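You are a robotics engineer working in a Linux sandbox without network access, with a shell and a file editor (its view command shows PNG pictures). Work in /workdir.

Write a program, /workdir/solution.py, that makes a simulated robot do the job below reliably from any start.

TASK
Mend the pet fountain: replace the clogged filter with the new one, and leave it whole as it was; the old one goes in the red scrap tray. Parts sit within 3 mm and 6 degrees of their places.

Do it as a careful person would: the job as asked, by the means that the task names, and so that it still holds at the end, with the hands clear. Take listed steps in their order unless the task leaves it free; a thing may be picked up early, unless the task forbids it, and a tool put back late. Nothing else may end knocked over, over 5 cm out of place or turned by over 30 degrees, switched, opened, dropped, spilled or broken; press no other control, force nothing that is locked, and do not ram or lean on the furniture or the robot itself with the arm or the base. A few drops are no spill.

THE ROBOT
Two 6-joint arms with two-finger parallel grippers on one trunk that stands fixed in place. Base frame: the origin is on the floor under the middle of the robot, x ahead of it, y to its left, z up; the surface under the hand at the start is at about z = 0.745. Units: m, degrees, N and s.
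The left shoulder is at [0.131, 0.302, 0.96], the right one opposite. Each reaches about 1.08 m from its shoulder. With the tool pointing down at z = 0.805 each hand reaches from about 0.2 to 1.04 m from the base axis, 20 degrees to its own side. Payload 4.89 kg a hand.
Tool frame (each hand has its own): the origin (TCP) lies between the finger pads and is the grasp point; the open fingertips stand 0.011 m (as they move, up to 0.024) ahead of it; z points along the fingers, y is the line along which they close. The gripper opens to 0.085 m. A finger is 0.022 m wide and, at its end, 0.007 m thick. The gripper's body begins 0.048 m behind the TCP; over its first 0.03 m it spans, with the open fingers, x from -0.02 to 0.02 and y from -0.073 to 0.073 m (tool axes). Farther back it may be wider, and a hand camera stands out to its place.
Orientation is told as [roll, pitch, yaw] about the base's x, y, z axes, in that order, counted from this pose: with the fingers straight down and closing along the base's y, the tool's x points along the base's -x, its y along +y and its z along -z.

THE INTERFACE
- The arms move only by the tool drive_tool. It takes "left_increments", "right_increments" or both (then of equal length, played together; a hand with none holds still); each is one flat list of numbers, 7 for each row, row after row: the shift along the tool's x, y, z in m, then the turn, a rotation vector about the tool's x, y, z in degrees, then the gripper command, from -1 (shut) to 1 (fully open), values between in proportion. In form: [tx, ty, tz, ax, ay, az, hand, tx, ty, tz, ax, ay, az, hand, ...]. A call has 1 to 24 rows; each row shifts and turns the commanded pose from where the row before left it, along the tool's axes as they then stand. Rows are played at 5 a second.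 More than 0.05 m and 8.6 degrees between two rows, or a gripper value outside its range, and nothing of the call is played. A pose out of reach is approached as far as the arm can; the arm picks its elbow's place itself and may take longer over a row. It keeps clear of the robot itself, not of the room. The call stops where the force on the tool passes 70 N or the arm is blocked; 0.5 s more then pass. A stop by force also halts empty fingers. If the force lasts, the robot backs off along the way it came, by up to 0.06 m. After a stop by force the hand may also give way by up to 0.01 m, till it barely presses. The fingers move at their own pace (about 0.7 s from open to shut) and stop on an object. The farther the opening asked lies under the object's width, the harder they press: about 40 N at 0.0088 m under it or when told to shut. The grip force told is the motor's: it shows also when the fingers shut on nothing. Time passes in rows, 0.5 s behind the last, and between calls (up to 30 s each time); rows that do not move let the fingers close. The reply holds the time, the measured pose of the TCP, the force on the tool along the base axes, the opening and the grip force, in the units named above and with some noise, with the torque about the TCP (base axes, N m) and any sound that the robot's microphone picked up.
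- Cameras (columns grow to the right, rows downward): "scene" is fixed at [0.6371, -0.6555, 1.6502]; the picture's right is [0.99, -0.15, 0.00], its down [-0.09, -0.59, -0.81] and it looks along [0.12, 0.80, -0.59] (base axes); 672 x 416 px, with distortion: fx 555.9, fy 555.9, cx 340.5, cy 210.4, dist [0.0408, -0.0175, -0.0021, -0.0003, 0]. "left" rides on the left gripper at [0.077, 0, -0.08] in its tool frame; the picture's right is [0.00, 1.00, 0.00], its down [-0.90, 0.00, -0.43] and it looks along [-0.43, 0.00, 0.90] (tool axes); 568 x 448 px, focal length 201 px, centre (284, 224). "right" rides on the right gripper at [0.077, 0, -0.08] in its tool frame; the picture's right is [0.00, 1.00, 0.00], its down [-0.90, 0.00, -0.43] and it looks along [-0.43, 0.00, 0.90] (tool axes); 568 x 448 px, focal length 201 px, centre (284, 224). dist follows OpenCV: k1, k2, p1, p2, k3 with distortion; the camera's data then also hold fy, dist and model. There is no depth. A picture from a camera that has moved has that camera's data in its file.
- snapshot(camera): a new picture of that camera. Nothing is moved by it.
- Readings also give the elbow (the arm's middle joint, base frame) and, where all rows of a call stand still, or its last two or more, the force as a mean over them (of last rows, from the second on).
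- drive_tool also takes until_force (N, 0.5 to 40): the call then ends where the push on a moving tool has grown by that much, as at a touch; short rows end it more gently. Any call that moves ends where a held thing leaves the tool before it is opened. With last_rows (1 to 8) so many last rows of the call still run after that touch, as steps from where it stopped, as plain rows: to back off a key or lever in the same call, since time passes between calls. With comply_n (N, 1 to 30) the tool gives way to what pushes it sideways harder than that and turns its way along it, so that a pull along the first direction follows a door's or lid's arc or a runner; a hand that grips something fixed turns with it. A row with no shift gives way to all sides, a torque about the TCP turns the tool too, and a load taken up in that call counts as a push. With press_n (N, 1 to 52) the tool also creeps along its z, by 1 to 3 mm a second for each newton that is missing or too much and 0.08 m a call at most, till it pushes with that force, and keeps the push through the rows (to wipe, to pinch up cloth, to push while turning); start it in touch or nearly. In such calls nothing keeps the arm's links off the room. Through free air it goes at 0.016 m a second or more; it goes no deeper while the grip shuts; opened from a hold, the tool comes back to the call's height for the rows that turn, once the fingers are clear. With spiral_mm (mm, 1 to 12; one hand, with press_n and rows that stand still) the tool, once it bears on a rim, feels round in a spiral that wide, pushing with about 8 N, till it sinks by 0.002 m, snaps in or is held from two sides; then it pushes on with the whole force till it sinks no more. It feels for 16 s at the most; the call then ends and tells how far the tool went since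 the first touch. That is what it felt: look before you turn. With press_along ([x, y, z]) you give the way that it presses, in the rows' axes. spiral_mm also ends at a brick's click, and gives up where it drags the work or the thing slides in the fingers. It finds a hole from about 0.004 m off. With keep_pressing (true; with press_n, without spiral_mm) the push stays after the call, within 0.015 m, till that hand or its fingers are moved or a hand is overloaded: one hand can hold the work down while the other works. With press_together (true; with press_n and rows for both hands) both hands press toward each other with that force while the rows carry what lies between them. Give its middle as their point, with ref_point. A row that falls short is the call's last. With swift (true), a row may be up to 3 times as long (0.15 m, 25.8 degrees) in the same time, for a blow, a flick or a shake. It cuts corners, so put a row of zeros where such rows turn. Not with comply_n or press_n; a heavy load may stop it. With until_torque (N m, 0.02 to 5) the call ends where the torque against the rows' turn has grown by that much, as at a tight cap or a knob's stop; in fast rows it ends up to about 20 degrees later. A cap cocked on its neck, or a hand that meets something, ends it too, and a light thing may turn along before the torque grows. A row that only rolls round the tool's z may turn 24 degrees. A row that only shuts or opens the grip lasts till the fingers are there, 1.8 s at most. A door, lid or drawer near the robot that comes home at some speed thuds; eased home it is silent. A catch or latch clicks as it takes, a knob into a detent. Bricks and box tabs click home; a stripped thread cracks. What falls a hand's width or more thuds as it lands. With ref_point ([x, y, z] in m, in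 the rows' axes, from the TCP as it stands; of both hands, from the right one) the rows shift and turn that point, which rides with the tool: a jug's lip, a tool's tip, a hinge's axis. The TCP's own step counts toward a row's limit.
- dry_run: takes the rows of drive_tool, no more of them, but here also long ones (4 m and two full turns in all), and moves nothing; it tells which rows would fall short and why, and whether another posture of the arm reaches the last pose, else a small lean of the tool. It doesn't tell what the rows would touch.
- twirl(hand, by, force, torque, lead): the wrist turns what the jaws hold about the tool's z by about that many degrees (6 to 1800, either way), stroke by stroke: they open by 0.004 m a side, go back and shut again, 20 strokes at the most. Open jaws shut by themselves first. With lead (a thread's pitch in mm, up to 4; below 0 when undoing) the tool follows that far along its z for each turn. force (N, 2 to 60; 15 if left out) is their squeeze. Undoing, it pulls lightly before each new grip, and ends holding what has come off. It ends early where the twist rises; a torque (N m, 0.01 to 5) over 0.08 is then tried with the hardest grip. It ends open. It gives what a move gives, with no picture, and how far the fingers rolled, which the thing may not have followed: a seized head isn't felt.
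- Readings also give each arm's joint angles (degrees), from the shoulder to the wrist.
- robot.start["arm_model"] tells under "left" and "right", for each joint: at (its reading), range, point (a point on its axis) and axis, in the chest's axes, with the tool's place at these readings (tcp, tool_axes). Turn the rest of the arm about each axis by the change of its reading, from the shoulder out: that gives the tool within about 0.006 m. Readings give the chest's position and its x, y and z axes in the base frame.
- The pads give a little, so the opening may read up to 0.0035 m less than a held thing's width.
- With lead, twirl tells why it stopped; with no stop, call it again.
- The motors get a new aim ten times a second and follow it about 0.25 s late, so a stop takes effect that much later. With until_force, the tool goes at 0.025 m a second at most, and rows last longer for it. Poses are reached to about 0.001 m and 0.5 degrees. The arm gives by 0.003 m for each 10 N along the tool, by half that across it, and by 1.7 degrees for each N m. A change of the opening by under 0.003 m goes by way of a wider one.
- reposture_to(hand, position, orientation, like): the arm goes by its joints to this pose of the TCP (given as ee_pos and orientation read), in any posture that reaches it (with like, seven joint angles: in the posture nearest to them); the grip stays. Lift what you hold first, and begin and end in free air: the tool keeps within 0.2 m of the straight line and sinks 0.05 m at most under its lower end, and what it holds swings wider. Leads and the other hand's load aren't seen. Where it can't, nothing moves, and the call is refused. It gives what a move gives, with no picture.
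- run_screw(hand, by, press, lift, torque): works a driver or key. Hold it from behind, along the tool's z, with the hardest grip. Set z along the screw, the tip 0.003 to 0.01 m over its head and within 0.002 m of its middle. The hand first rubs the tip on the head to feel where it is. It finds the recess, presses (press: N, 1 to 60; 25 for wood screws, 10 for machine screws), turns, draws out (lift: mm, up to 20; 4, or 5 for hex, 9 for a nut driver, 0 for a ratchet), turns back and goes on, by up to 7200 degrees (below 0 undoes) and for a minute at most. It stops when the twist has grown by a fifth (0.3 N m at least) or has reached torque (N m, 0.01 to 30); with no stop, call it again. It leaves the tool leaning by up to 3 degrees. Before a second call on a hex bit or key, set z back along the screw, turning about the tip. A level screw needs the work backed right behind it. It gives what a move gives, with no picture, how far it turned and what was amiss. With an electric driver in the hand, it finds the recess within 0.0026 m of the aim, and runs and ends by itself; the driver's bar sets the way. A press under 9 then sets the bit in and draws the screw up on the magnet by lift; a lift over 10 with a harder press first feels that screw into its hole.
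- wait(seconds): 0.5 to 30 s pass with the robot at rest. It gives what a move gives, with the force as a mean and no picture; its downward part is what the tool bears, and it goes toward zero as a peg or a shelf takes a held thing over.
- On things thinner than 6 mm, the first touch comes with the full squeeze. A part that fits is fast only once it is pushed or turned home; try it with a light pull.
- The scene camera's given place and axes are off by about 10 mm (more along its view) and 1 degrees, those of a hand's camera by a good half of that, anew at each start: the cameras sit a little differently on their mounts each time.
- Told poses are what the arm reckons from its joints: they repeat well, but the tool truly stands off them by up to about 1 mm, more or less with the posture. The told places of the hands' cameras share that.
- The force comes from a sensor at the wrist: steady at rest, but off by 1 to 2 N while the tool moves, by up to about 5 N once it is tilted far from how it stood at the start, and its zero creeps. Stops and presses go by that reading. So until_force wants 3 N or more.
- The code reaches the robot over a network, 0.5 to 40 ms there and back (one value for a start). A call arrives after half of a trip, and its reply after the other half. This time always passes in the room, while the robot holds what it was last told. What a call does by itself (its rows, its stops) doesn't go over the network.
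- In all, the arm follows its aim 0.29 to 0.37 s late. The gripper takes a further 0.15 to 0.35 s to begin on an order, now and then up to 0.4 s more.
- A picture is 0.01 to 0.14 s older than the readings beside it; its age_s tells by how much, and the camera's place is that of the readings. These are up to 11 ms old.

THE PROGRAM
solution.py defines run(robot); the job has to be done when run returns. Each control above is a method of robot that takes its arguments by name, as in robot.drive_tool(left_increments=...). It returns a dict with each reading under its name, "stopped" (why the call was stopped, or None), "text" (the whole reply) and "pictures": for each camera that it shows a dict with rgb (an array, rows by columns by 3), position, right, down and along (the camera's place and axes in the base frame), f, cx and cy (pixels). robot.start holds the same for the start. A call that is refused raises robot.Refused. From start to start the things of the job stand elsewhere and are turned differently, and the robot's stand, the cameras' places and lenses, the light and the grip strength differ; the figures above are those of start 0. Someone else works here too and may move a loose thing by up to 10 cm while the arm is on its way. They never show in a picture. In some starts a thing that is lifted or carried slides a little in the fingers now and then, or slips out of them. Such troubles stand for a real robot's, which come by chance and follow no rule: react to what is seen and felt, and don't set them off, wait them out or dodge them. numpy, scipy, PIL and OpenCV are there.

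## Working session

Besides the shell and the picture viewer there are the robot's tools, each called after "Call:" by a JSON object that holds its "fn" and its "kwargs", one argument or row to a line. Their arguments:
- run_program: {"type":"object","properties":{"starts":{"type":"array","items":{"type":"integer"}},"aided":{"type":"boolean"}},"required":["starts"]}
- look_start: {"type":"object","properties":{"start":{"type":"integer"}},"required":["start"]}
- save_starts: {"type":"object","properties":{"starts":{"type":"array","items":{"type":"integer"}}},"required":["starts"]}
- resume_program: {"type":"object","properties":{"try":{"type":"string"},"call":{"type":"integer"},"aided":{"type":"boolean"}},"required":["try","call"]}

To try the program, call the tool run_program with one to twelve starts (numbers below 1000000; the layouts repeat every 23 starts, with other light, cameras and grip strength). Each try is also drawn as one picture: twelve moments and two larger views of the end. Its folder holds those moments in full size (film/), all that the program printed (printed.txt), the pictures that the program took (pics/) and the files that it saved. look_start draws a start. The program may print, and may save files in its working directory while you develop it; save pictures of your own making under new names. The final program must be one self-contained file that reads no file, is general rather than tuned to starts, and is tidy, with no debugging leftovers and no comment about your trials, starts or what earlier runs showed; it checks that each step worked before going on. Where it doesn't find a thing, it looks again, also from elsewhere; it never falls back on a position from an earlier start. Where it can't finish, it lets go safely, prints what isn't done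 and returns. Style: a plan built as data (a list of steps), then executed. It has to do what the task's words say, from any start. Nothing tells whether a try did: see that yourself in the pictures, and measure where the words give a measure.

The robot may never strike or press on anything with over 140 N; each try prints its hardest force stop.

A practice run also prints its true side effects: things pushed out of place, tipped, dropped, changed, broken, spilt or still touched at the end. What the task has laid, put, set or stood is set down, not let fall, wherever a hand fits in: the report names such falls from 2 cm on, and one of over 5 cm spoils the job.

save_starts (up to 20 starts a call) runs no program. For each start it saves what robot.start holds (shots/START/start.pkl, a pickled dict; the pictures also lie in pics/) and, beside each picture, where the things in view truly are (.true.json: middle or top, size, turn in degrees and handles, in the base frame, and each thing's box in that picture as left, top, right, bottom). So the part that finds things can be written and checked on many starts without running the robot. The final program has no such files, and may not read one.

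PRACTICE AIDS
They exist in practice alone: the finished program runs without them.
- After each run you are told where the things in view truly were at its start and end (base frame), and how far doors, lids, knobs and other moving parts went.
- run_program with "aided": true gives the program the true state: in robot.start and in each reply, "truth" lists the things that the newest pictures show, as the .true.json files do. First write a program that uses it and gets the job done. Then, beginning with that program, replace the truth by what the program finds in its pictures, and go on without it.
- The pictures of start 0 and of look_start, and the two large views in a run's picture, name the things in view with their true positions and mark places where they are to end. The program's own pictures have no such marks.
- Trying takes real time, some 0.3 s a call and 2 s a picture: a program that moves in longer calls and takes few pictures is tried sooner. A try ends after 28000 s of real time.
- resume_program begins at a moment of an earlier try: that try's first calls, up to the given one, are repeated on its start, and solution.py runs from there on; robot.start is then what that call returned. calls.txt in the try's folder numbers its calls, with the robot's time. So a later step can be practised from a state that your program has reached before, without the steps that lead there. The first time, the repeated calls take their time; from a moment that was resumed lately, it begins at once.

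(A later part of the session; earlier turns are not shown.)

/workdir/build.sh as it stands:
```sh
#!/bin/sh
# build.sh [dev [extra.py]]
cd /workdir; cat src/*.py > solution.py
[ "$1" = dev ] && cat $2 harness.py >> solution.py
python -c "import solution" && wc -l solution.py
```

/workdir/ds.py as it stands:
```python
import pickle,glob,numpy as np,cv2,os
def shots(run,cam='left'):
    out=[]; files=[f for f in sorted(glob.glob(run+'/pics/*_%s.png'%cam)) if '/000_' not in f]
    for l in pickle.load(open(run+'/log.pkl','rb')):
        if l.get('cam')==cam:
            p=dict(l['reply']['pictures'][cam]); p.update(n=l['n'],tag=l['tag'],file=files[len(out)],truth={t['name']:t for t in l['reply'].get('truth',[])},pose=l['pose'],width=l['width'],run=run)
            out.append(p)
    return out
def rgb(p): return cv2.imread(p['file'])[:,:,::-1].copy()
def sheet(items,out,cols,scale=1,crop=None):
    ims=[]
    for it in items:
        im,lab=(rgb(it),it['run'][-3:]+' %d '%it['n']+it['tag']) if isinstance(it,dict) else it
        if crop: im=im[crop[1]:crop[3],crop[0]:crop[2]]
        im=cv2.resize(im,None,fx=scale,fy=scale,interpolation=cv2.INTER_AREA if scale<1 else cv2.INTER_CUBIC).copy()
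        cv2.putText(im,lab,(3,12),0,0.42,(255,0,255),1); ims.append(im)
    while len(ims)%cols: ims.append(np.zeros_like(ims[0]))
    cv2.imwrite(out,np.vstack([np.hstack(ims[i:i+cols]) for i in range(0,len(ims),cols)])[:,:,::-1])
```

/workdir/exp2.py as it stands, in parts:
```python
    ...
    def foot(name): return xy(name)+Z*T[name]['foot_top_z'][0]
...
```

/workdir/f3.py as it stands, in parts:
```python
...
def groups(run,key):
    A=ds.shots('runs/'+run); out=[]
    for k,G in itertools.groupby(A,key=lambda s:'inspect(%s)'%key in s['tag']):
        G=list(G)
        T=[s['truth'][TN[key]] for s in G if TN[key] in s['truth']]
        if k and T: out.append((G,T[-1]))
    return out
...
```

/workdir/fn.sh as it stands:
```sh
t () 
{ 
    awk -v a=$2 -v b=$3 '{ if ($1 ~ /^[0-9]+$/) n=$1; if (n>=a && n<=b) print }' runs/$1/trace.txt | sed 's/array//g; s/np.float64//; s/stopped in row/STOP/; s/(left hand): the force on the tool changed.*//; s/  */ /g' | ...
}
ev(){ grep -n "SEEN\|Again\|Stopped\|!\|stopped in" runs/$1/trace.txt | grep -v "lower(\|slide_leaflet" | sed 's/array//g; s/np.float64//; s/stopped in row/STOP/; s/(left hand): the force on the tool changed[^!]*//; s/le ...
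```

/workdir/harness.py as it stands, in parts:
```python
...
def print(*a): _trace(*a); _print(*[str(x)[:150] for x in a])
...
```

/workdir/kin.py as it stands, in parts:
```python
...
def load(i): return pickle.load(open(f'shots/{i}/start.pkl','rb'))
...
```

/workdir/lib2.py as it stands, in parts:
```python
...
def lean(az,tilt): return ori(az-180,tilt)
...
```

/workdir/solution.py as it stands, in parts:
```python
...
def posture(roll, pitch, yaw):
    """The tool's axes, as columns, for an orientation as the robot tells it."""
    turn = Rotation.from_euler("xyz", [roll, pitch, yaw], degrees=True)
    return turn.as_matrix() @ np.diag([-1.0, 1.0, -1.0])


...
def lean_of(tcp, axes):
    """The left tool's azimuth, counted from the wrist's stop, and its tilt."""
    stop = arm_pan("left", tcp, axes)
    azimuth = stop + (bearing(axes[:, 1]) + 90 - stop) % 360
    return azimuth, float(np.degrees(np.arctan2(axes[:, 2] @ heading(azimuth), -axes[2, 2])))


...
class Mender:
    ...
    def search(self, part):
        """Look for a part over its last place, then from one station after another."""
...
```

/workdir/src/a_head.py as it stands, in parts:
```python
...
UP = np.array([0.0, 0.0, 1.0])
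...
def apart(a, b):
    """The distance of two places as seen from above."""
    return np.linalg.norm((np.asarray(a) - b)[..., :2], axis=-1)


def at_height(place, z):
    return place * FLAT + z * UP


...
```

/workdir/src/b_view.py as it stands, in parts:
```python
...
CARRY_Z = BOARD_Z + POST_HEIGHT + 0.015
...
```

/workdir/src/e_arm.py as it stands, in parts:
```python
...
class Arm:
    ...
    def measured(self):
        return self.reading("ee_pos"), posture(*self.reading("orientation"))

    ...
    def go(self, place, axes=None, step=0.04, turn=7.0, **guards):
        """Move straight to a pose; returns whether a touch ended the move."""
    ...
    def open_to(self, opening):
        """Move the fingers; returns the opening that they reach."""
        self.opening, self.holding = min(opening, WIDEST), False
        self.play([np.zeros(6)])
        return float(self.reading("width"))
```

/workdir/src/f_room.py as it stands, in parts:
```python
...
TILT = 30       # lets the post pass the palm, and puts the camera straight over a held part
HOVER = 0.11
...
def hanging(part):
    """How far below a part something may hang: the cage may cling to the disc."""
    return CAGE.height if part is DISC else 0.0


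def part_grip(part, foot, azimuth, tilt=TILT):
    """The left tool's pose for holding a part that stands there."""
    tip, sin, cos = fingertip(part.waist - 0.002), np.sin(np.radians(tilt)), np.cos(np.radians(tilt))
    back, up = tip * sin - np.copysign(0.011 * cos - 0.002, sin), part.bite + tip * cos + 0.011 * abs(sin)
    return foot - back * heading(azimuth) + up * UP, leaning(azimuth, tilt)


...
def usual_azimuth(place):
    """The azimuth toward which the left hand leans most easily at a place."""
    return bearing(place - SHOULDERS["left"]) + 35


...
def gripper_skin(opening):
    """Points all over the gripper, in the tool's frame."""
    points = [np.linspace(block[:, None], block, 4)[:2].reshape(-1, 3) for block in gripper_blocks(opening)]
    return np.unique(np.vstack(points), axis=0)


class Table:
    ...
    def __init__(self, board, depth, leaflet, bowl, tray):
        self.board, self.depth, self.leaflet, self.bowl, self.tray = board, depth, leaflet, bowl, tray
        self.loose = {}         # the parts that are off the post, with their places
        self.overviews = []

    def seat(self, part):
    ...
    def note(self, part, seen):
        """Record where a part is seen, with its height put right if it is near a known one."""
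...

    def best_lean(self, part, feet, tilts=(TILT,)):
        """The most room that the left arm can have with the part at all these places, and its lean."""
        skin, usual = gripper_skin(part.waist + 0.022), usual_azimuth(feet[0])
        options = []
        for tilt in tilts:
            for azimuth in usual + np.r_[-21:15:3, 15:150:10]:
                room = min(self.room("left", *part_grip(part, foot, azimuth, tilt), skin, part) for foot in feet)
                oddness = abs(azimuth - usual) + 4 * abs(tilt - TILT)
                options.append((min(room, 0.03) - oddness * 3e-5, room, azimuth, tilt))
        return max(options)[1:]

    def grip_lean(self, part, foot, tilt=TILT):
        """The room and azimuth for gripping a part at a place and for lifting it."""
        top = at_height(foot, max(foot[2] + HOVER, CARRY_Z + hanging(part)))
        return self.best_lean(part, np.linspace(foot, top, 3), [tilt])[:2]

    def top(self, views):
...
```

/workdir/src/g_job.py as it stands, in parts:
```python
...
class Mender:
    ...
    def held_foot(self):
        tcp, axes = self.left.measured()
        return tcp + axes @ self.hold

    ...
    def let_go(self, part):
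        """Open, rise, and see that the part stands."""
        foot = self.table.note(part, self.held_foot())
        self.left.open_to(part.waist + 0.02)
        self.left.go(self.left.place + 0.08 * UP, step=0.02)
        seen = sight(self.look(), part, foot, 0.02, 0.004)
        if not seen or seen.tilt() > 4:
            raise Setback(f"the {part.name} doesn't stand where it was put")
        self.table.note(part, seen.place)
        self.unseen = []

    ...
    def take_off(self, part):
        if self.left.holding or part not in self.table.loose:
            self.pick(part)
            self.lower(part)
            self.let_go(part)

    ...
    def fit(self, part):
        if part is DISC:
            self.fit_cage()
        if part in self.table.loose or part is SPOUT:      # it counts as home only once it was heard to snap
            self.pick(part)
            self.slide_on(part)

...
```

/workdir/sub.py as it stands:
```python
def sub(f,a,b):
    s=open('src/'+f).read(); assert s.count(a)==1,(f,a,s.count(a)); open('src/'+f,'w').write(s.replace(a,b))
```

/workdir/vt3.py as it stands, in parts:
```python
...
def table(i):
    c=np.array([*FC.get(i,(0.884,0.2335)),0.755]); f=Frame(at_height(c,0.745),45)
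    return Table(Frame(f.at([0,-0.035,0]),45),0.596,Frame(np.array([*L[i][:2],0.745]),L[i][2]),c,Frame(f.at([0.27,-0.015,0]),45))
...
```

```bash
cd /workdir && cp solution.py final_036.py && cat > y1.py <<'EOF'
import sys,re,pickle,numpy as np
from solution import *
for run in sys.argv[1:]:
    L=pickle.load(open('runs/%s/log.pkl'%run,'rb')); out=[]
    for e in L:
        if e['what']=='drive_tool' and e.get('side')=='left' and re.search(r'(grasp|let_go)\(\w+\)/open_to',e['tag']):
            r=e['reply']; az=lean_of(np.array(r['left_ee_pos']),posture(*r['left_orientation']))[0]
            k,p=re.search(r'(grasp|let_go)\((\w+)\)',e['tag']).groups(); out.append((p,k[0],round(az)))
    print(run,{p:[k+str(a) for q,k,a in out if q==p] for p in('spout','dome','disc','cage')})
EOF
python y1.py 034_start123 034_start125 034_start126 034_start129 034_start130 034_start134 034_start124
python - <<'EOF'
import json,glob,numpy as np
for f in sorted(glob.glob('/workdir/runs/036_start140/pics/*_left.json')):
    d=json.load(open(f)); 
    if f.endswith('000_left.json'): print(list(d)); continue
    r=np.array(d['right']); print(f[-13:-10],np.round(d['position'],3),round(np.degrees(np.arctan2(r[1],r[0]))+90))
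EOF
```

```text
034_start123 {'spout': ['g45', 'l11', 'g10', 'l46'], 'dome': ['g46', 'l16', 'g16', 'l46'], 'disc': ['g45', 'l43', 'g34', 'l45'], 'cage': []}
034_start125 {'spout': ['g31', 'l26', 'g26', 'l31'], 'dome': ['g28', 'l71', 'g70', 'l28'], 'disc': ['g25', 'l22', 'g13', 'l25'], 'cage': []}
034_start126 {'spout': ['g28', 'l42', 'g42', 'l28'], 'dome': ['g25', 'l12', 'g12', 'l25'], 'disc': ['g22', 'l8', 'g8', 'l52', 'g52', 'l22'], 'cage': ['g8', 'l22']}
034_start129 {'spout': ['g46', 'l27', 'g27', 'l45'], 'dome': ['g45', 'l-5', 'g-5', 'l45'], 'disc': ['g45', 'l54', 'g44', 'l45'], 'cage': []}
034_start130 {'spout': ['g22', 'l12', 'g12', 'l22'], 'dome': ['g22', 'l39', 'g39', 'l22'], 'disc': ['g22', 'l10', 'g10', 'l23'], 'cage': []}
034_start134 {'spout': ['g30', 'l18', 'g18', 'l30'], 'dome': ['g29', 'l93', 'g56', 'l29'], 'disc': ['g29', 'l19', 'g18', 'l29'], 'cage': []}
034_start124 {'spout': ['g28', 'l26', 'g29', 'l28'], 'dome': ['g25', 'l8', 'g7', 'l25'], 'disc': ['g23', 'l37', 'g36', 'l22'], 'cage': ['g22', 'l68', 'g68', 'l22']}
['position', 'right', 'down', 'along', 'f', 'cx', 'cy', 'age_s']
005 [0.562 0.133 1.31 ] 45
007 [0.74  0.178 1.228] 22
009 [0.775 0.194 1.085] 22
012 [0.864 0.23  1.039] 23
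014 [0.938 0.26  1.071] 22
016 [0.859 0.248 1.059] 62
019 [0.759 0.275 1.066] 113
021 [0.718 0.143 1.008] 187
023 [0.725 0.192 1.035] 187
026 [0.706 0.164 1.309] 64
028 [0.478 0.213 1.309] 49
031 [0.477 0.206 1.309] 50
035 [0.477 0.206 1.309] 50
049 [0.477 0.206 1.309] 50
051 [ 0.703 -0.012  1.113] 2
054 [0.906 0.245 1.098] 28
056 [0.903 0.244 1.033] 28
058 [0.903 0.244 0.988] 28
063 [0.747 0.216 1.011] 42
069 [0.748 0.216 0.971] 42
073 [0.906 0.245 1.069] 25
075 [0.906 0.244 1.005] 25
077 [0.906 0.244 0.959] 25
085 [0.62  0.249 1.008] 51
091 [0.62  0.249 0.958] 51
097 [0.904 0.243 1.054] 22
099 [0.904 0.242 0.989] 22
101 [0.904 0.242 0.944] 22
106 [0.846 0.027 1.048] 7
112 [0.845 0.028 1.01 ] 7
115 [0.904 0.243 1.027] 22
118 [0.904 0.243 0.962] 22
120 [0.905 0.242 0.918] 22
125 [0.982 0.314 1.01 ] 28
127 [1.091 0.408 0.934] 27
132 [1.068 0.396 0.958] 28
136 [0.718 0.116 1.001] 9
138 [0.717 0.114 0.935] 9
141 [0.717 0.115 0.89 ] 9
145 [0.905 0.243 1.01 ] 22
147 [0.904 0.242 1.011] 22
153 [0.904 0.242 0.997] 22
156 [0.845 0.028 1.04 ] 8
158 [0.845 0.029 0.974] 8
161 [0.845 0.029 0.93 ] 8
165 [0.69 0.07 1.05] 5
171 [0.689 0.07  0.976] 5
175 [0.846 0.029 1.009] 8
177 [0.845 0.029 0.944] 8
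180 [0.846 0.028 0.898] 8
184 [0.906 0.242 1.018] 22
190 [0.907 0.243 0.993] 22
194 [0.69  0.069 1.005] 5
196 [0.689 0.069 0.941] 5
198 [0.69  0.069 0.895] 5
203 [0.786 0.194 1.049] 22
205 [0.904 0.242 1.049] 22
211 [0.905 0.242 1.024] 22
214 [0.59  0.248 0.989] 131
216 [0.59  0.248 0.923] 131
218 [0.589 0.247 0.878] 131
223 [0.904 0.244 1.008] 25
228 [0.904 0.244 1.039] 25
231 [0.748 0.216 1.002] 42
234 [0.748 0.217 0.936] 42
236 [0.748 0.216 0.892] 42
240 [0.903 0.244 1.011] 28
245 [0.904 0.243 1.068] 28
250 [0.479 0.206 1.31 ] 50
253 [0.479 0.205 1.31 ] 50
265 [0.479 0.205 1.31 ] 50
```

```bash
cd /workdir && python - <<'EOF'
import ds
S=[s for r in ('runs/034_start134','runs/034_start125') for s in ds.shots(r) if s['tag'].startswith(('take_off(spout)/pick','take_off(dome)/pick','take_off(disc)/pick','fit(dome)/pick')) and 'locate' not in s['tag']]
print([(s['n'],s['tag']) for s in S])
S=[s for i,s in enumerate(S)][:12]
ds.sheet(S,'my/yaw.png',4,scale=2,crop=(204,150,364,330))
EOF
```

```text
[(45, 'take_off(spout)/pick(spout)/snapshot'), (47, 'take_off(spout)/pick(spout)/snapshot'), (61, 'take_off(dome)/pick(dome)/snapshot'), (63, 'take_off(dome)/pick(dome)/snapshot'), (77, 'take_off(disc)/pick(disc)/snapshot'), (79, 'take_off(disc)/pick(disc)/snapshot'), (152, 'fit(dome)/pick(dome)/snapshot'), (160, 'fit(dome)/pick(dome)/snapshot'), (162, 'fit(dome)/pick(dome)/snapshot'), (46, 'take_off(spout)/pick(spout)/snapshot'), (48, 'take_off(spout)/pick(spout)/snapshot'), (62, 'take_off(dome)/pick(dome)/snapshot'), (64, 'take_off(dome)/pick(dome)/snapshot'), (82, 'take_off(disc)/pick(disc)/snapshot'), (84, 'take_off(disc)/pick(disc)/snapshot'), (157, 'fit(dome)/pick(dome)/snapshot'), (159, 'fit(dome)/pick(dome)/snapshot')]
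```

View /workdir/my/yaw.png

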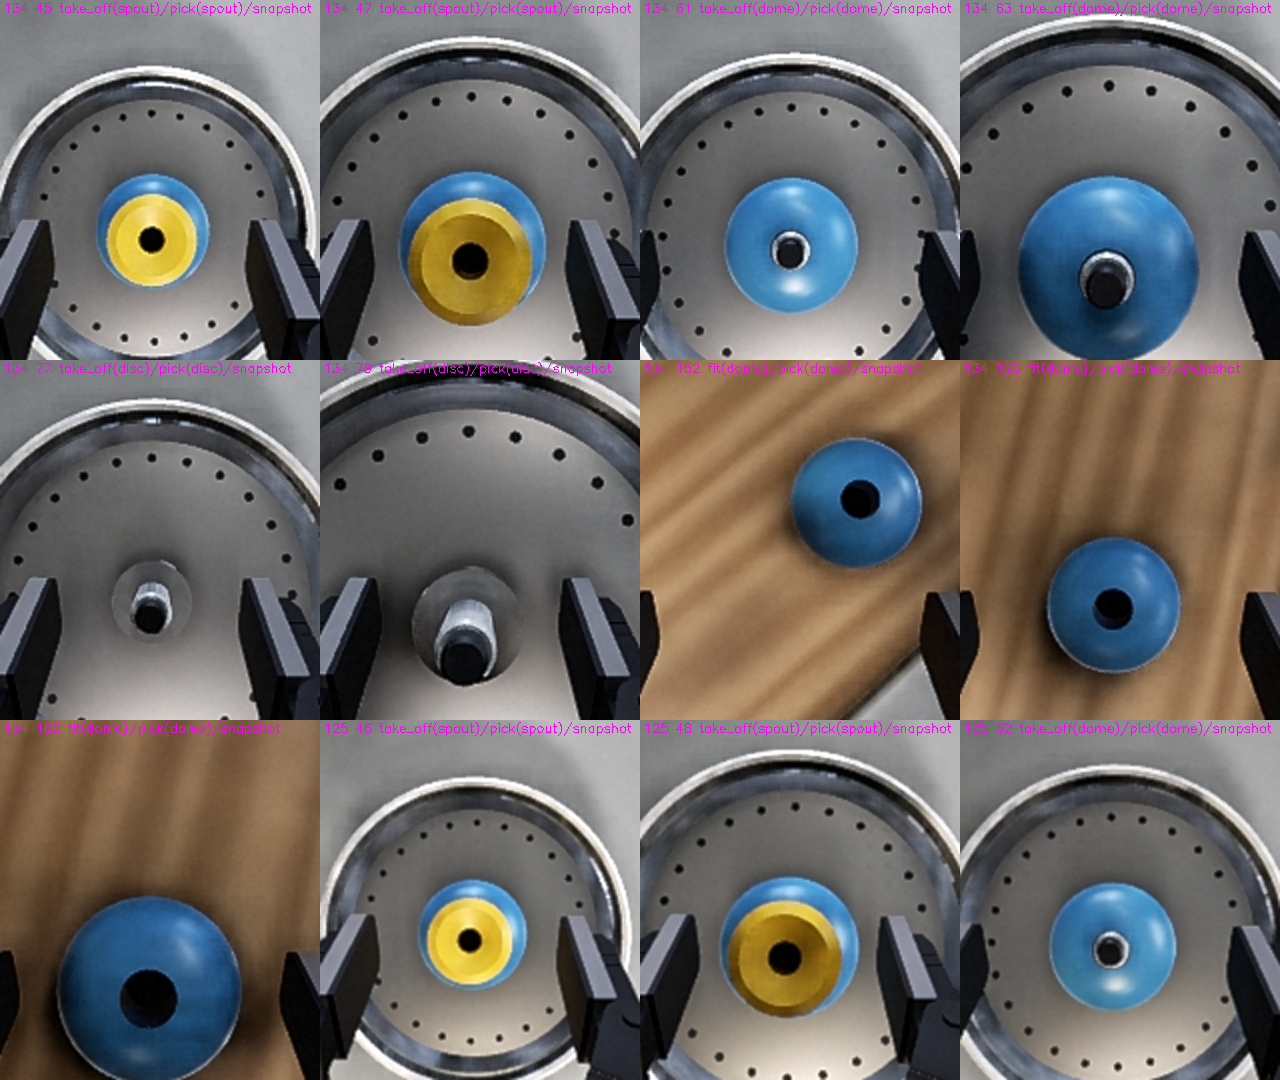

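```bash
cd /workdir && cat sub.py && python - <<'EOF'
from sub import sub
sub('f_room.py','''        self.loose = {}         # the parts that are off the post, with their places
''','''        self.loose = {}         # the parts that are off the post, with their places
        self.released = {}      # where parts were let go, with the hand's azimuth then
''')
sub('f_room.py','''    def best_lean(self, part, feet, tilts=(TILT,)):
        """The most room that the left arm can have with the part at all these places, and its lean."""
        skin, usual = gripper_skin(part.waist + 0.022), usual_azimuth(feet[0])
        options = []
        for tilt in tilts:
            for azimuth in usual + np.r_[-21:15:3, 15:150:10]:
                room = min(self.room("left", *part_grip(part, foot, azimuth, tilt), skin, part) for foot in feet)
                oddness = abs(azimuth - usual) + 4 * abs(tilt - TILT)
                options.append((min(room, 0.03) - oddness * 3e-5, room, azimuth, tilt))
        return max(options)[1:]

    def grip_lean(self, part, foot, tilt=TILT):
        """The room and azimuth for gripping a part at a place and for lifting it."""
        top = at_height(foot, max(foot[2] + HOVER, CARRY_Z + hanging(part)))
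        return self.best_lean(part, np.linspace(foot, top, 3), [tilt])[:2]
''','''    def grip_room(self, part, feet, *lean):
        """The room that the left arm has with the part at all these places."""
        skin = gripper_skin(part.waist + 0.022)
        return min(self.room("left", *part_grip(part, foot, *lean), skin, part) for foot in feet)

    def best_lean(self, part, feet, tilts=(TILT,)):
        """The most room that the left arm can have with the part at all these places, and its lean."""
        usual, options = usual_azimuth(feet[0]), []
        for tilt in tilts:
            for azimuth in usual + np.r_[-21:15:3, 15:150:10]:
                room = self.grip_room(part, feet, azimuth, tilt)
                oddness = abs(azimuth - usual) + 4 * abs(tilt - TILT)
                options.append((min(room, 0.03) - oddness * 3e-5, room, azimuth, tilt))
        return max(options)[1:]

    def grip_lean(self, part, foot, tilt=TILT):
        """The room and azimuth for gripping a part at a place and for lifting it."""
        feet = np.linspace(foot, at_height(foot, max(foot[2] + HOVER, CARRY_Z + hanging(part))), 3)
        best = self.best_lean(part, feet, [tilt])[:2]
        if part in self.released:       # if it is taken as it was let go, it goes back turned as it was
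            place, azimuth = self.released[part]
            room = self.grip_room(part, feet, azimuth, tilt)
            if apart(place, foot) < 0.01 and room > 0.6 * min(best[0], 0.03):
                return room, azimuth
        return best
''')
sub('g_job.py','''        foot = self.table.note(part, self.held_foot())
        self.left.open_to(part.waist + 0.02)
        self.left.go(self.left.place + 0.08 * UP, step=0.02)
''','''        foot = self.table.note(part, self.held_foot())
        self.table.released[part] = foot, lean_of(*self.left.measured())[0]
        self.left.open_to(part.waist + 0.02)
        self.left.go(self.left.place + 0.08 * UP, step=0.02)
''')
EOF
awk 'length>120' src/*.py; ./build.sh dev && diff <(cat src_bak_0800/*.py) <(cat src/*.py) | head -70
```

```text
def sub(f,a,b):
    s=open('src/'+f).read(); assert s.count(a)==1,(f,a,s.count(a)); open('src/'+f,'w').write(s.replace(a,b))
1893 solution.py
1086a1087
>         self.released = {}      # where parts were let go, with the hand's azimuth then
1185a1187,1191
>     def grip_room(self, part, feet, *lean):
>         """The room that the left arm has with the part at all these places."""
>         skin = gripper_skin(part.waist + 0.022)
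>         return min(self.room("left", *part_grip(part, foot, *lean), skin, part) for foot in feet)
> 
1188,1189c1194
<         skin, usual = gripper_skin(part.waist + 0.022), usual_azimuth(feet[0])
<         options = []
---
>         usual, options = usual_azimuth(feet[0]), []
1192c1197
<                 room = min(self.room("left", *part_grip(part, foot, azimuth, tilt), skin, part) for foot in feet)
---
>                 room = self.grip_room(part, feet, azimuth, tilt)
1199,1200c1204,1211
<         top = at_height(foot, max(foot[2] + HOVER, CARRY_Z + hanging(part)))
<         return self.best_lean(part, np.linspace(foot, top, 3), [tilt])[:2]
---
>         feet = np.linspace(foot, at_height(foot, max(foot[2] + HOVER, CARRY_Z + hanging(part))), 3)
>         best = self.best_lean(part, feet, [tilt])[:2]
>         if part in self.released:       # if it is taken as it was let go, it goes back turned as it was
>             place, azimuth = self.released[part]
>             room = self.grip_room(part, feet, azimuth, tilt)
>             if apart(place, foot) < 0.01 and room > 0.6 * min(best[0], 0.03):
>                 return room, azimuth
>         return best
1537a1549
>         self.table.released[part] = foot, lean_of(*self.left.measured())[0]
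```

Call:
{"fn": "run_program", "kwargs": {
  "starts": [147,148,149,150,151,152,153,154,155,156,157,158]
}}

```text
start 147: the program ran to its end; ended at 357 s after 244 calls; force stops 0; side effects: none; picture: runs/037_start147/film.png
truly, at the start (base frame, m): new filter middle [0.766, 0.021, 0.764], turned 34.0 degrees; drinking disc middle [0.884, 0.233, 0.815], turned 45.0 degrees; blue fountain dome middle [0.884, 0.233, 0.837], turned 45.0 degrees; yellow spout middle [0.884, 0.233, 0.86], turned 45.0 degrees; pet scrap top [1.085, 0.414, 0.759], turned 45.0 degrees
truly, at the end (base frame, m): drinking disc middle [0.883, 0.234, 0.815], turned 41.0 degrees; blue fountain dome middle [0.884, 0.234, 0.837], turned 44.0 degrees; yellow spout middle [0.884, 0.233, 0.86], turned 47.0 degrees; clogged filter middle [1.069, 0.399, 0.768], turned 50.0 degrees; pet scrap top [1.085, 0.414, 0.759], turned 45.0 degrees
Again: take off the disc, as it slipped out of the fingers.
The fountain is whole, with the new filter; the clogged one lies in the scrap tray.

start 148: the program ran to its end; ended at 410 s after 294 calls; force stops 0; side effects: none; picture: runs/037_start148/film.png
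truly, at the start (base frame, m): new filter middle [0.829, -0.027, 0.764], turned -26.0 degrees; drinking disc middle [0.884, 0.233, 0.815], turned 45.0 degrees; blue fountain dome middle [0.884, 0.233, 0.837], turned 45.0 degrees; yellow spout middle [0.884, 0.233, 0.86], turned 45.0 degrees; pet scrap top [1.085, 0.414, 0.759], turned 45.0 degrees; pet fountain leaflet middle [0.691, 0.455, 0.878], turned 45.0 degrees
truly, at the end (base frame, m): drinking disc middle [0.883, 0.234, 0.815], turned 39.0 degrees; blue fountain dome middle [0.882, 0.233, 0.837], turned 40.0 degrees; yellow spout middle [0.883, 0.233, 0.86], turned 44.0 degrees; clogged filter middle [1.069, 0.401, 0.768], turned 50.0 degrees; pet scrap top [1.084, 0.415, 0.759], turned 44.0 degrees
Again: take off the dome, as it slipped out of the fingers.
Again: fit the new filter, as it slipped out of the fingers.
Again: fit the disc, as it slipped out of the fingers.
The fountain is whole, with the new filter; the clogged one lies in the scrap tray.

start 149: the program ran to its end; ended at 349 s after 230 calls; force stops 0; side effects: none; picture: runs/037_start149/film.png
truly, at the start (base frame, m): new filter middle [0.667, 0.021, 0.764], turned 55.0 degrees; drinking disc middle [0.884, 0.234, 0.815], turned 45.0 degrees; blue fountain dome middle [0.884, 0.234, 0.837], turned 45.0 degrees; yellow spout middle [0.884, 0.234, 0.86], turned 45.0 degrees; pet scrap top [1.085, 0.414, 0.759], turned 45.0 degrees
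truly, at the end (base frame, m): drinking disc middle [0.884, 0.234, 0.815], turned 43.0 degrees; blue fountain dome middle [0.883, 0.233, 0.837], turned 45.0 degrees; yellow spout middle [0.883, 0.233, 0.86], turned 45.0 degrees; clogged filter middle [1.069, 0.4, 0.768], turned 50.0 degrees; pet scrap top [1.084, 0.415, 0.759], turned 45.0 degrees
The fountain is whole, with the new filter; the clogged one lies in the scrap tray.

start 150: the program ran to its end; ended at 356 s after 245 calls; force stops 0; side effects: none; picture: runs/037_start150/film.png
truly, at the start (base frame, m): new filter middle [0.728, -0.066, 0.764], turned -82.0 degrees; drinking disc middle [0.884, 0.233, 0.815], turned 45.0 degrees; blue fountain dome middle [0.884, 0.233, 0.837], turned 45.0 degrees; yellow spout middle [0.884, 0.233, 0.86], turned 45.0 degrees; pet scrap top [1.085, 0.414, 0.759], turned 45.0 degrees
truly, at the end (base frame, m): drinking disc middle [0.884, 0.234, 0.815], turned 43.0 degrees; blue fountain dome middle [0.883, 0.234, 0.837], turned 49.0 degrees; yellow spout middle [0.883, 0.234, 0.86], turned 45.0 degrees; clogged filter middle [1.069, 0.399, 0.768], turned 51.0 degrees; pet scrap top [1.085, 0.414, 0.759], turned 45.0 degrees
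The fountain is whole, with the new filter; the clogged one lies in the scrap tray.

start 151: the program ran to its end; ended at 313 s after 208 calls; force stops 0; side effects: none; picture: runs/037_start151/film.png
truly, at the start (base frame, m): new filter middle [0.709, 0.122, 0.764], turned -22.0 degrees; drinking disc middle [0.884, 0.233, 0.815], turned 45.0 degrees; blue fountain dome middle [0.884, 0.233, 0.837], turned 45.0 degrees; yellow spout middle [0.884, 0.233, 0.86], turned 45.0 degrees; pet scrap top [1.085, 0.414, 0.759], turned 45.0 degrees
truly, at the end (base frame, m): drinking disc middle [0.884, 0.234, 0.815], turned 42.0 degrees; blue fountain dome middle [0.884, 0.233, 0.837], turned 43.0 degrees; yellow spout middle [0.884, 0.233, 0.86], turned 45.0 degrees; clogged filter middle [1.07, 0.401, 0.768], turned 50.0 degrees; pet scrap top [1.084, 0.415, 0.759], turned 45.0 degrees
The fountain is whole, with the new filter; the clogged one lies in the scrap tray.

start 152: the program ran to its end; ended at 310 s after 213 calls; force stops 0; side effects: none; picture: runs/037_start152/film.png
truly, at the start (base frame, m): new filter middle [0.815, -0.025, 0.764], turned -122.0 degrees; drinking disc middle [0.919, 0.198, 0.815], turned 45.0 degrees; blue fountain dome middle [0.919, 0.198, 0.837], turned 45.0 degrees; yellow spout middle [0.919, 0.198, 0.86], turned 45.0 degrees; pet scrap top [1.121, 0.378, 0.759], turned 45.0 degrees
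truly, at the end (base frame, m): drinking disc middle [0.92, 0.198, 0.815], turned 45.0 degrees; blue fountain dome middle [0.92, 0.197, 0.837], turned 30.0 degrees; yellow spout middle [0.919, 0.198, 0.86], turned 45.0 degrees; clogged filter middle [1.102, 0.36, 0.768], turned 37.0 degrees; pet scrap top [1.119, 0.377, 0.759], turned 45.0 degrees
Again: take off the dome, as it slipped out of the fingers.
The fountain is whole, with the new filter; the clogged one lies in the scrap tray.

start 153: the program ran to its end; ended at 342 s after 238 calls; force stops 0; side effects: none; picture: runs/037_start153/film.png
truly, at the start (base frame, m): new filter middle [0.825, -0.023, 0.764], turned 101.0 degrees; drinking disc middle [0.884, 0.233, 0.815], turned 45.0 degrees; blue fountain dome middle [0.884, 0.233, 0.837], turned 45.0 degrees; yellow spout middle [0.884, 0.233, 0.86], turned 45.0 degrees; pet scrap top [1.085, 0.414, 0.759], turned 45.0 degrees
truly, at the end (base frame, m): drinking disc middle [0.884, 0.233, 0.815], turned 45.0 degrees; blue fountain dome middle [0.884, 0.234, 0.837], turned 45.0 degrees; yellow spout middle [0.884, 0.233, 0.86], turned 46.0 degrees; clogged filter middle [1.069, 0.397, 0.768], turned 49.0 degrees; pet scrap top [1.085, 0.414, 0.759], turned 45.0 degrees
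The fountain is whole, with the new filter; the clogged one lies in the scrap tray.

start 154: the program ran to its end; ended at 338 s after 237 calls; force stops 0; side effects: none; picture: runs/037_start154/film.png
truly, at the start (base frame, m): new filter middle [0.641, -0.026, 0.754], turned -72.0 degrees; drinking disc middle [0.884, 0.233, 0.815], turned 45.0 degrees; blue fountain dome middle [0.884, 0.233, 0.837], turned 45.0 degrees; yellow spout middle [0.884, 0.233, 0.86], turned 45.0 degrees; pet scrap top [1.085, 0.414, 0.759], turned 45.0 degrees
truly, at the end (base frame, m): drinking disc middle [0.885, 0.233, 0.815], turned 41.0 degrees; blue fountain dome middle [0.884, 0.233, 0.837], turned 44.0 degrees; yellow spout middle [0.884, 0.233, 0.86], turned 47.0 degrees; clogged filter middle [1.069, 0.399, 0.768], turned 50.0 degrees; pet scrap top [1.085, 0.414, 0.759], turned 45.0 degrees
The fountain is whole, with the new filter; the clogged one lies in the scrap tray.

start 155: the program ran to its end; ended at 325 s after 206 calls; force stops 0; side effects: none; picture: runs/037_start155/film.png
truly, at the start (base frame, m): new filter middle [0.762, 0.039, 0.764], turned -144.0 degrees; drinking disc middle [0.884, 0.233, 0.815], turned 45.0 degrees; blue fountain dome middle [0.884, 0.233, 0.837], turned 45.0 degrees; yellow spout middle [0.884, 0.233, 0.86], turned 45.0 degrees; pet scrap top [1.085, 0.414, 0.759], turned 45.0 degrees; pet fountain leaflet middle [0.68, 0.467, 0.878], turned 56.0 degrees
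truly, at the end (base frame, m): drinking disc middle [0.883, 0.235, 0.815], turned 43.0 degrees; blue fountain dome middle [0.884, 0.235, 0.837], turned 45.0 degrees; yellow spout middle [0.884, 0.234, 0.86], turned 44.0 degrees; clogged filter middle [1.07, 0.4, 0.768], turned 51.0 degrees; pet scrap top [1.085, 0.414, 0.759], turned 45.0 degrees
The fountain is whole, with the new filter; the clogged one lies in the scrap tray.

start 156: the program ran to its end; ended at 403 s after 273 calls; force stops 0; side effects: none; picture: runs/037_start156/film.png
truly, at the start (base frame, m): new filter middle [0.671, 0.091, 0.764], turned -131.0 degrees; drinking disc middle [0.884, 0.233, 0.815], turned 45.0 degrees; blue fountain dome middle [0.884, 0.233, 0.837], turned 45.0 degrees; yellow spout middle [0.884, 0.233, 0.86], turned 45.0 degrees; pet scrap top [1.085, 0.414, 0.759], turned 45.0 degrees
truly, at the end (base frame, m): drinking disc middle [0.885, 0.235, 0.815], turned 43.0 degrees; blue fountain dome middle [0.884, 0.235, 0.837], turned 63.0 degrees; yellow spout middle [0.885, 0.235, 0.86], turned 48.0 degrees; clogged filter middle [1.068, 0.4, 0.768], turned 50.0 degrees; pet scrap top [1.084, 0.415, 0.759], turned 45.0 degrees
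Again: take off the dome, as it slipped out of the fingers.
Again: fit the disc, as it slipped out of the fingers.
Again: push the spout home, as the spout isn't in its seat.
The fountain is whole, with the new filter; the clogged one lies in the scrap tray.

start 157: the program ran to its end; ended at 299 s after 210 calls; force stops 0; side effects: none; picture: runs/037_start157/film.png
truly, at the start (base frame, m): new filter middle [0.636, 0.09, 0.764], turned 40.0 degrees; drinking disc middle [0.849, 0.339, 0.815], turned 45.0 degrees; blue fountain dome middle [0.849, 0.339, 0.837], turned 45.0 degrees; yellow spout middle [0.849, 0.339, 0.86], turned 45.0 degrees; pet scrap top [1.05, 0.52, 0.759], turned 45.0 degrees; pet fountain leaflet middle [0.671, 0.566, 0.878], turned 34.0 degrees; pet fountain bowl middle [0.849, 0.339, 0.807], turned 45.0 degrees
truly, at the end (base frame, m): drinking disc middle [0.848, 0.34, 0.815], turned 45.0 degrees; blue fountain dome middle [0.848, 0.339, 0.837], turned 45.0 degrees; yellow spout middle [0.848, 0.34, 0.86], turned 45.0 degrees; clogged filter middle [1.035, 0.505, 0.768], turned 50.0 degrees; pet scrap top [1.05, 0.52, 0.759], turned 45.0 degrees
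The fountain is whole, with the new filter; the clogged one lies in the scrap tray.

start 158: the program ran to its end; ended at 340 s after 239 calls; force stops 0; side effects: none; picture: runs/037_start158/film.png
truly, at the start (base frame, m): new filter middle [0.764, -0.048, 0.764], turned -66.0 degrees; drinking disc middle [0.884, 0.233, 0.815], turned 45.0 degrees; blue fountain dome middle [0.884, 0.233, 0.837], turned 45.0 degrees; yellow spout middle [0.884, 0.233, 0.86], turned 45.0 degrees; pet scrap top [1.085, 0.414, 0.759], turned 45.0 degrees
truly, at the end (base frame, m): drinking disc middle [0.883, 0.233, 0.815], turned 43.0 degrees; blue fountain dome middle [0.883, 0.233, 0.837], turned 42.0 degrees; yellow spout middle [0.883, 0.234, 0.86], turned 47.0 degrees; clogged filter middle [1.071, 0.398, 0.768], turned 44.0 degrees; pet scrap top [1.085, 0.414, 0.759], turned 45.0 degrees
The fountain is whole, with the new filter; the clogged one lies in the scrap tray.
```

```bash
cd /workdir && . ./fn.sh; for s in 147 148 152 156; do echo == $s; ev 037_start$s 190; done; grep -n "Again: push" runs/037_start156/trace.txt; awk '/fit\(spout\)\/slide_on/{f=1} f' runs/037_start156/trace.txt | sed 's/array//g; s/np.float64//; s/stopped in row/STOP/; s/(left hand): the force on the tool changed[^!]*//; s/  */ /g' | cut -c1-190 | head -60
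```

```text
== 147
 49 75.0 l take_off(spout)/pick(spout)/lift/carry [0.8797, 0.2298, 0.9027] F [0.6, -0.3, -1.0] !heard: pop
 81 119.1 l take_off(disc)/pick(disc)/lift/carry [0.8797, 0.232, 0.9107] F [1.1, 0.6, -1.5] STOP 8 (left hand): the held thing left the tool; the comman
Again: take off the disc, as it slipped out of the fingers.
114 160.7 l scrap(clogged)/carry [1.0652, 0.396, 0.7853] F [0.7, 0.5, -0.8] {'until_force': 3} STOP 13 
131 184.9 l fit(new)/slide_on(new)/push_home(new) [0.8808, 0.2318, 0.809] F [0.6, 0.6, 0.6] {'until_force': 8} STOP 22 
166 232.2 l fit_cage/fit(cage)/slide_on(cage)/push_home(cage) [0.8812, 0.2314, 0.8061] F [0.2, 0.7, 0.8] {'until_force': 8} STOP 24 
191 264.5 l fit(disc)/slide_on(disc)/push_home(disc) [0.8813, 0.2312, 0.8837] F [-0.2, -0.8, -2.4] {'until_force': 8} STOP 15 
192 274.5 l fit(disc)/slide_on(disc)/push_home(disc) [0.8795, 0.2316, 0.8386] F [0.4, -0.3, -0.3] {'press_n': 8, 'spiral_mm': 4, 'press_along': [-0.4954586684324073, 0.0030320898251816053, 0
208 297.6 l fit(dome)/slide_on(dome)/push_home(dome) [0.8821, 0.2327, 0.8506] F [0.0, -0.7, -0.1] {'until_force': 8} STOP 13 
224 317.5 l fit(spout)/slide_on(spout)/push_home(spout) [0.8799, 0.2306, 0.88] F [1.2, 0.5, -0.6] {'until_force': 15} STOP 7 !heard: snap
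== 148
 61 91.4 l take_off(spout)/pick(spout)/lift/carry [0.8788, 0.2315, 0.9036] F [0.5, 0.2, -1.3] !heard: pop
Again: take off the dome, as it slipped out of the fingers.
126 169.2 l scrap(clogged)/carry [1.0652, 0.3968, 0.7859] F [0.9, -0.4, -0.2] {'until_force': 3} STOP 13 
139 186.1 l fit(new)/pick(new)/lift/carry [0.8228, -0.027, 0.9015] F [0.8, -1.0, -1.0] STOP 8 (left hand): the held thing left the tool; the comman !heard: thud
Again: fit the new filter, as it slipped out of the fingers.
158 209.7 l fit(new)/slide_on(new)/push_home(new) [0.8796, 0.2307, 0.8088] F [1.1, 0.2, 0.1] {'until_force': 8} STOP 21 
193 254.1 l fit_cage/fit(cage)/slide_on(cage)/push_home(cage) [0.8794, 0.2312, 0.8555] F [0.6, 0.3, -1.9] {'until_force': 8} STOP 14 
194 262.7 l fit_cage/fit(cage)/slide_on(cage)/push_home(cage) [0.8775, 0.231, 0.8054] F [0.5, 0.5, -1.2] {'press_n': 8, 'spiral_mm': 4, 'press_along': [-0.49848773975383015, 0.00151301948622
209 280.9 l fit(disc)/pick(disc)/lift/carry [0.56, 0.2427, 0.8568] F [0.3, 0.2, -1.3] STOP 7 (left hand): the held thing left the tool; the comman
Again: fit the disc, as it slipped out of the fingers.
242 328.5 l fit(disc)/slide_on(disc)/push_home(disc) [0.8778, 0.2312, 0.8359] F [1.3, 0.3, -1.0] {'until_force': 8} STOP 24 
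258 347.1 l fit(dome)/slide_on(dome)/push_home(dome) [0.8785, 0.2313, 0.8535] F [0.3, -0.1, 0.2] {'until_force': 8} STOP 12 
274 368.7 l fit(spout)/slide_on(spout)/push_home(spout) [0.8777, 0.2306, 0.8787] F [0.9, -2.6, -0.2] {'until_force': 15} STOP 7 !heard: snap
== 152
 53 83.3 l take_off(spout)/pick(spout)/lift/carry [0.9166, 0.1959, 0.9031] F [1.6, -0.2, -2.8] !heard: pop
Again: take off the dome, as it slipped out of the fingers.
119 170.6 l scrap(clogged)/carry [1.0966, 0.3587, 0.7847] F [2.0, 0.1, -1.2] {'until_force': 3} STOP 13 
136 194.9 l fit(new)/slide_on(new)/push_home(new) [0.9175, 0.1958, 0.8092] F [1.5, -1.1, -0.3] {'until_force': 8} STOP 21 
159 228.9 l fit_cage/slide_on(disc)/push_home(disc) [0.9171, 0.1951, 0.8365] F [1.1, -0.5, -2.0] {'until_force': 8} STOP 24 
177 251.5 l fit(dome)/slide_on(dome)/push_home(dome) [0.9174, 0.1954, 0.8572] F [2.2, -1.9, -0.6] {'until_force': 8} STOP 12 
193 269.7 l fit(spout)/slide_on(spout)/push_home(spout) [0.9163, 0.1949, 0.8774] F [-1.1, 1.3, 11.1] {'until_force': 15} !heard: snap
== 156
 49 79.8 l take_off(spout)/pick(spout)/lift/carry [0.8808, 0.2307, 0.9029] F [0.1, 0.0, 0.0] !heard: pop
Again: take off the dome, as it slipped out of the fingers.
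111 162.2 l scrap(clogged)/carry [1.0662, 0.3975, 0.7855] F [0.5, -0.2, 1.3] {'until_force': 3} STOP 13 
128 187.2 l fit(new)/slide_on(new)/push_home(new) [0.8816, 0.2324, 0.8098] F [0.0, 0.1, 2.1] {'until_force': 8} STOP 21 
163 232.8 l fit_cage/fit(cage)/slide_on(cage)/push_home(cage) [0.8817, 0.2322, 0.8549] F [-0.3, 0.4, 0.3] {'until_force': 8} STOP 14 
164 253.1 l fit_cage/fit(cage)/slide_on(cage)/push_home(cage) [0.8812, 0.2342, 0.8054] F [7.5, -2.7, 6.5] {'press_n': 8, 'spiral_mm': 4, 'press_along': [-0.5, 0.004534477691305855, 0.8660135
177 269.1 l fit(disc)/pick(disc)/lift/carry [0.6503, 0.0664, 0.8591] F [-0.5, 0.0, 0.8] STOP 7 (left hand): the held thing left the tool; the comman
Again: fit the disc, as it slipped out of the fingers.
202 301.6 l fit(disc)/slide_on(disc)/push_home(disc) [0.8824, 0.2339, 0.8829] F [-1.0, -0.6, 0.5] {'until_force': 8} STOP 14 
203 306.5 l fit(disc)/slide_on(disc)/push_home(disc) [0.8815, 0.2334, 0.8363] F [-0.4, 0.3, 1.8] {'press_n': 8, 'spiral_mm': 4, 'press_along': [-0.4969739610275554, -0.004543588527995135, 0.
221 327.2 l fit(dome)/slide_on(dome)/push_home(dome) [0.8824, 0.2337, 0.8511] F [0.4, 0.0, 2.0] {'until_force': 8} STOP 12 
239 346.9 l fit(spout)/slide_on(spout)/push_home(spout) [0.8812, 0.2327, 0.887] F [2.5, 2.4, 1.9] {'until_force': 15} STOP 7 !heard: snap
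Again: push the spout home, as the spout isn't in its seat.
250 359.0 l fit(spout)/pick(spout)/lift/carry [0.8808, 0.2323, 0.9013] F [-0.5, 0.1, 0.9] !heard: pop
253 362.2 l fit(spout)/slide_on(spout)/push_home(spout) [0.8803, 0.2322, 0.8791] F [0.1, 0.4, 2.3] {'until_force': 15} STOP 7 !heard: snap
262:Again: push the spout home, as the spout isn't in its seat.
234 342.9 l fit(spout)/slide_on(spout)/bring/travel [0.8815, 0.2333, 0.9036] F [-0.1, -0.3, 1.0] w 0.0348 35.1 
 sight spout [0.885 0.236 0.875] 0.015 -> (([0.8867, 0.2372, 0.8751]), 0.5, 0.0)
 sight bowl [0.885 0.235 0.755] 0.01 -> (([0.8852, 0.2353, 0.7547]), 0.96, 0.0)
236 343.9 l fit(spout)/slide_on(spout) [0.8806, 0.2318, 0.9032] F [0.0, -0.3, 0.8] w 0.0348 34.6 
 sight spout [0.886 0.236 0.875] 0.015 -> (([0.8857, 0.2351, 0.8745]), 0.51, 0.0)
 sight bowl [0.885 0.235 0.755] 0.01 -> (([0.8851, 0.235 , 0.7547]), 0.98, 0.0)
238 344.8 l fit(spout)/slide_on(spout) [0.8792, 0.231, 0.9044] F [0.2, 0.1, 1.1] w 0.0348 34.7 
239 346.9 l fit(spout)/slide_on(spout)/push_home(spout) [0.8812, 0.2327, 0.887] F [2.5, 2.4, 1.9] w 0.0348 34.6 {'until_force': 15} STOP 7 !heard: snap
240 348.3 l fit(spout)/slide_on(spout)/let_go(spout)/open_to [0.8795, 0.2315, 0.8865] F [-0.1, 0.0, 1.0] w 0.0555 0.0 
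241 349.8 l fit(spout)/slide_on(spout)/let_go(spout) [0.8793, 0.2316, 0.9659] F [-0.2, 0.1, 0.7] w 0.0559 0.0 
 sight spout [0.886 0.236 0.858] 0.02 -> (([0.8846, 0.2354, 0.8573]), 0.69, 0.0)
Again: push the spout home, as the spout isn't in its seat.
243 351.6 l fit(spout)/pick(spout)/locate(spout)/travel [0.8804, 0.2324, 0.9954] F [0.1, 0.0, 0.9] w 0.0581 0.0 
 sight spout [0.885 0.235 0.857] 0.02 -> (([0.8849, 0.2354, 0.857 ]), 0.67, 0.0)
245 352.8 l fit(spout)/pick(spout) [0.8806, 0.2321, 0.9303] F [-0.2, -0.1, 1.7] w 0.0581 0.1 
 sight spout [0.885 0.235 0.857] 0.015 -> (([0.8848, 0.2354, 0.8559]), 0.72, 0.0)
247 355.7 l fit(spout)/pick(spout)/descend(spout) [0.8806, 0.2321, 0.8793] F [0.1, 0.2, 1.6] w 0.0581 0.0 {'until_force': 6} 
 sight spout [0.885 0.235 0.852] 0.015 -> (([0.8848, 0.2353, 0.851 ]), 0.85, 0.0)
249 357.9 l fit(spout)/pick(spout)/grasp(spout)/open_to [0.8804, 0.2323, 0.8793] F [-0.2, 0.1, 1.3] w 0.0348 37.0 
250 359.0 l fit(spout)/pick(spout)/lift/carry [0.8808, 0.2323, 0.9013] F [-0.5, 0.1, 0.9] w 0.0348 36.5 !heard: pop
 sight spout [0.885 0.235 0.874] 0.015 -> (([0.885 , 0.2354, 0.8741]), 0.72, 0.0)
 sight bowl [0.885 0.235 0.755] 0.01 -> (([0.885 , 0.2351, 0.7547]), 0.99, 0.0)
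252 360.0 l fit(spout)/slide_on(spout) [0.8807, 0.2322, 0.903] F [-0.1, -0.1, 0.8] w 0.0348 35.9 
253 362.2 l fit(spout)/slide_on(spout)/push_home(spout) [0.8803, 0.2322, 0.8791] F [0.1, 0.4, 2.3] w 0.0348 36.1 {'until_force': 15} STOP 7 !heard: snap
254 363.5 l fit(spout)/slide_on(spout)/let_go(spout)/open_to [0.8804, 0.2321, 0.8791] F [0.0, 0.1, 1.5] w 0.0559 0.0 
255 365.0 l fit(spout)/slide_on(spout)/let_go(spout) [0.8808, 0.232, 0.9581] F [0.2, 0.4, 1.4] w 0.0559 0.1 
 sight spout [0.885 0.235 0.852] 0.02 -> (([0.8847, 0.2353, 0.8545]), 0.73, 0.0)
257 367.8 l put_leaflet_back/slide_leaflet/spot_leaflet/overlook/travel [0.5995, 0.0512, 0.9458] F [-0.1, 0.2, 0.5] w 0.0559 0.2 
258 369.7 l put_leaflet_back/slide_leaflet/spot_leaflet/overlook/travel [0.6004, 0.051, 0.9454] F [-0.1, 0.5, 0.9] w 0.0559 0.0 
259 372.0 l put_leaflet_back/slide_leaflet/spot_leaflet/overlook/travel [0.4641, 0.1871, 1.2005] F [0.3, -0.1, 1.2] w 0.0559 0.1 
 find_leaflet -> Frame(place=([0.6904, 0.641 , 0.745 ]), yaw=44.32743550981367)
261 377.7 r put_leaflet_back/slide_leaflet [0.501, 0.4464, 0.9479] F [0.1, 2.2, 2.7] w 0.05 0.1 
262 378.8 r put_leaflet_back/slide_leaflet [0.5017, 0.4471, 0.8977] F [-0.1, 2.6, 2.2] w 0.05 0.1 
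 find_leaflet -> Frame(place=([0.6908, 0.6404, 0.745 ]), yaw=44.5589342829126)
264 383.1 r put_leaflet_back/slide_leaflet [0.5644, 0.4782, 0.8603] F [-0.1, 2.6, 2.7] w 0.05 0.1 {'until_force': 6} 
265 384.6 r put_leaflet_back/slide_leaflet/open_to [0.5646, 0.4781, 0.8606] F [0.4, 1.2, 3.9] w 0.003 32.0 
266 388.1 r put_leaflet_back/slide_leaflet [0.5695, 0.4123, 0.8604] F [-1.1, 3.3, 4.7] w 0.0033 33.0 {'until_force': 20} 
267 391.6 r put_leaflet_back/slide_leaflet [0.5745, 0.3456, 0.8603] F [-0.6, 3.5, 2.5] w 0.003 33.0 {'until_force': 20} 
268 395.1 r put_leaflet_back/slide_leaflet [0.579, 0.2795, 0.8604] F [0.2, 4.6, 5.2] w 0.003 31.6 {'until_force': 20} 
269 396.6 r put_leaflet_back/slide_leaflet/open_to [0.5796, 0.2786, 0.8597] F [0.1, 2.3, 2.2] w 0.0503 0.0 
270 398.0 r put_leaflet_back/slide_leaflet [0.5182, 0.2434, 0.897] F [0.4, 2.2, 2.0] w 0.0503 0.1 
271 399.1 r put_leaflet_back/slide_leaflet [0.5183, 0.2434, 0.9476] F [-0.1, 2.1, 2.1] w 0.0503 0.0 
272 403.2 r put_leaflet_back/slide_leaflet [0.4194, -0.4197, 1.0492] F [-0.3, 0.4, -1.1] w 0.0503 0.0 
 find_leaflet -> Frame(place=([0.694 , 0.4487, 0.745 ]), yaw=47.2569998027152)
The fountain is whole, with the new filter; the clogged one lies in the scrap tray.
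```

```bash
cd /workdir && cp -r src src_bak_0930 && ./build.sh && grep -c "pickle\|_trace\|truth\| open(" solution.py; awk 'length>120' solution.py; md5sum solution.py
```

```text
1838 solution.py
0
d1e50a1cd54f8a6c9442c44855c8cbe5  solution.py
```

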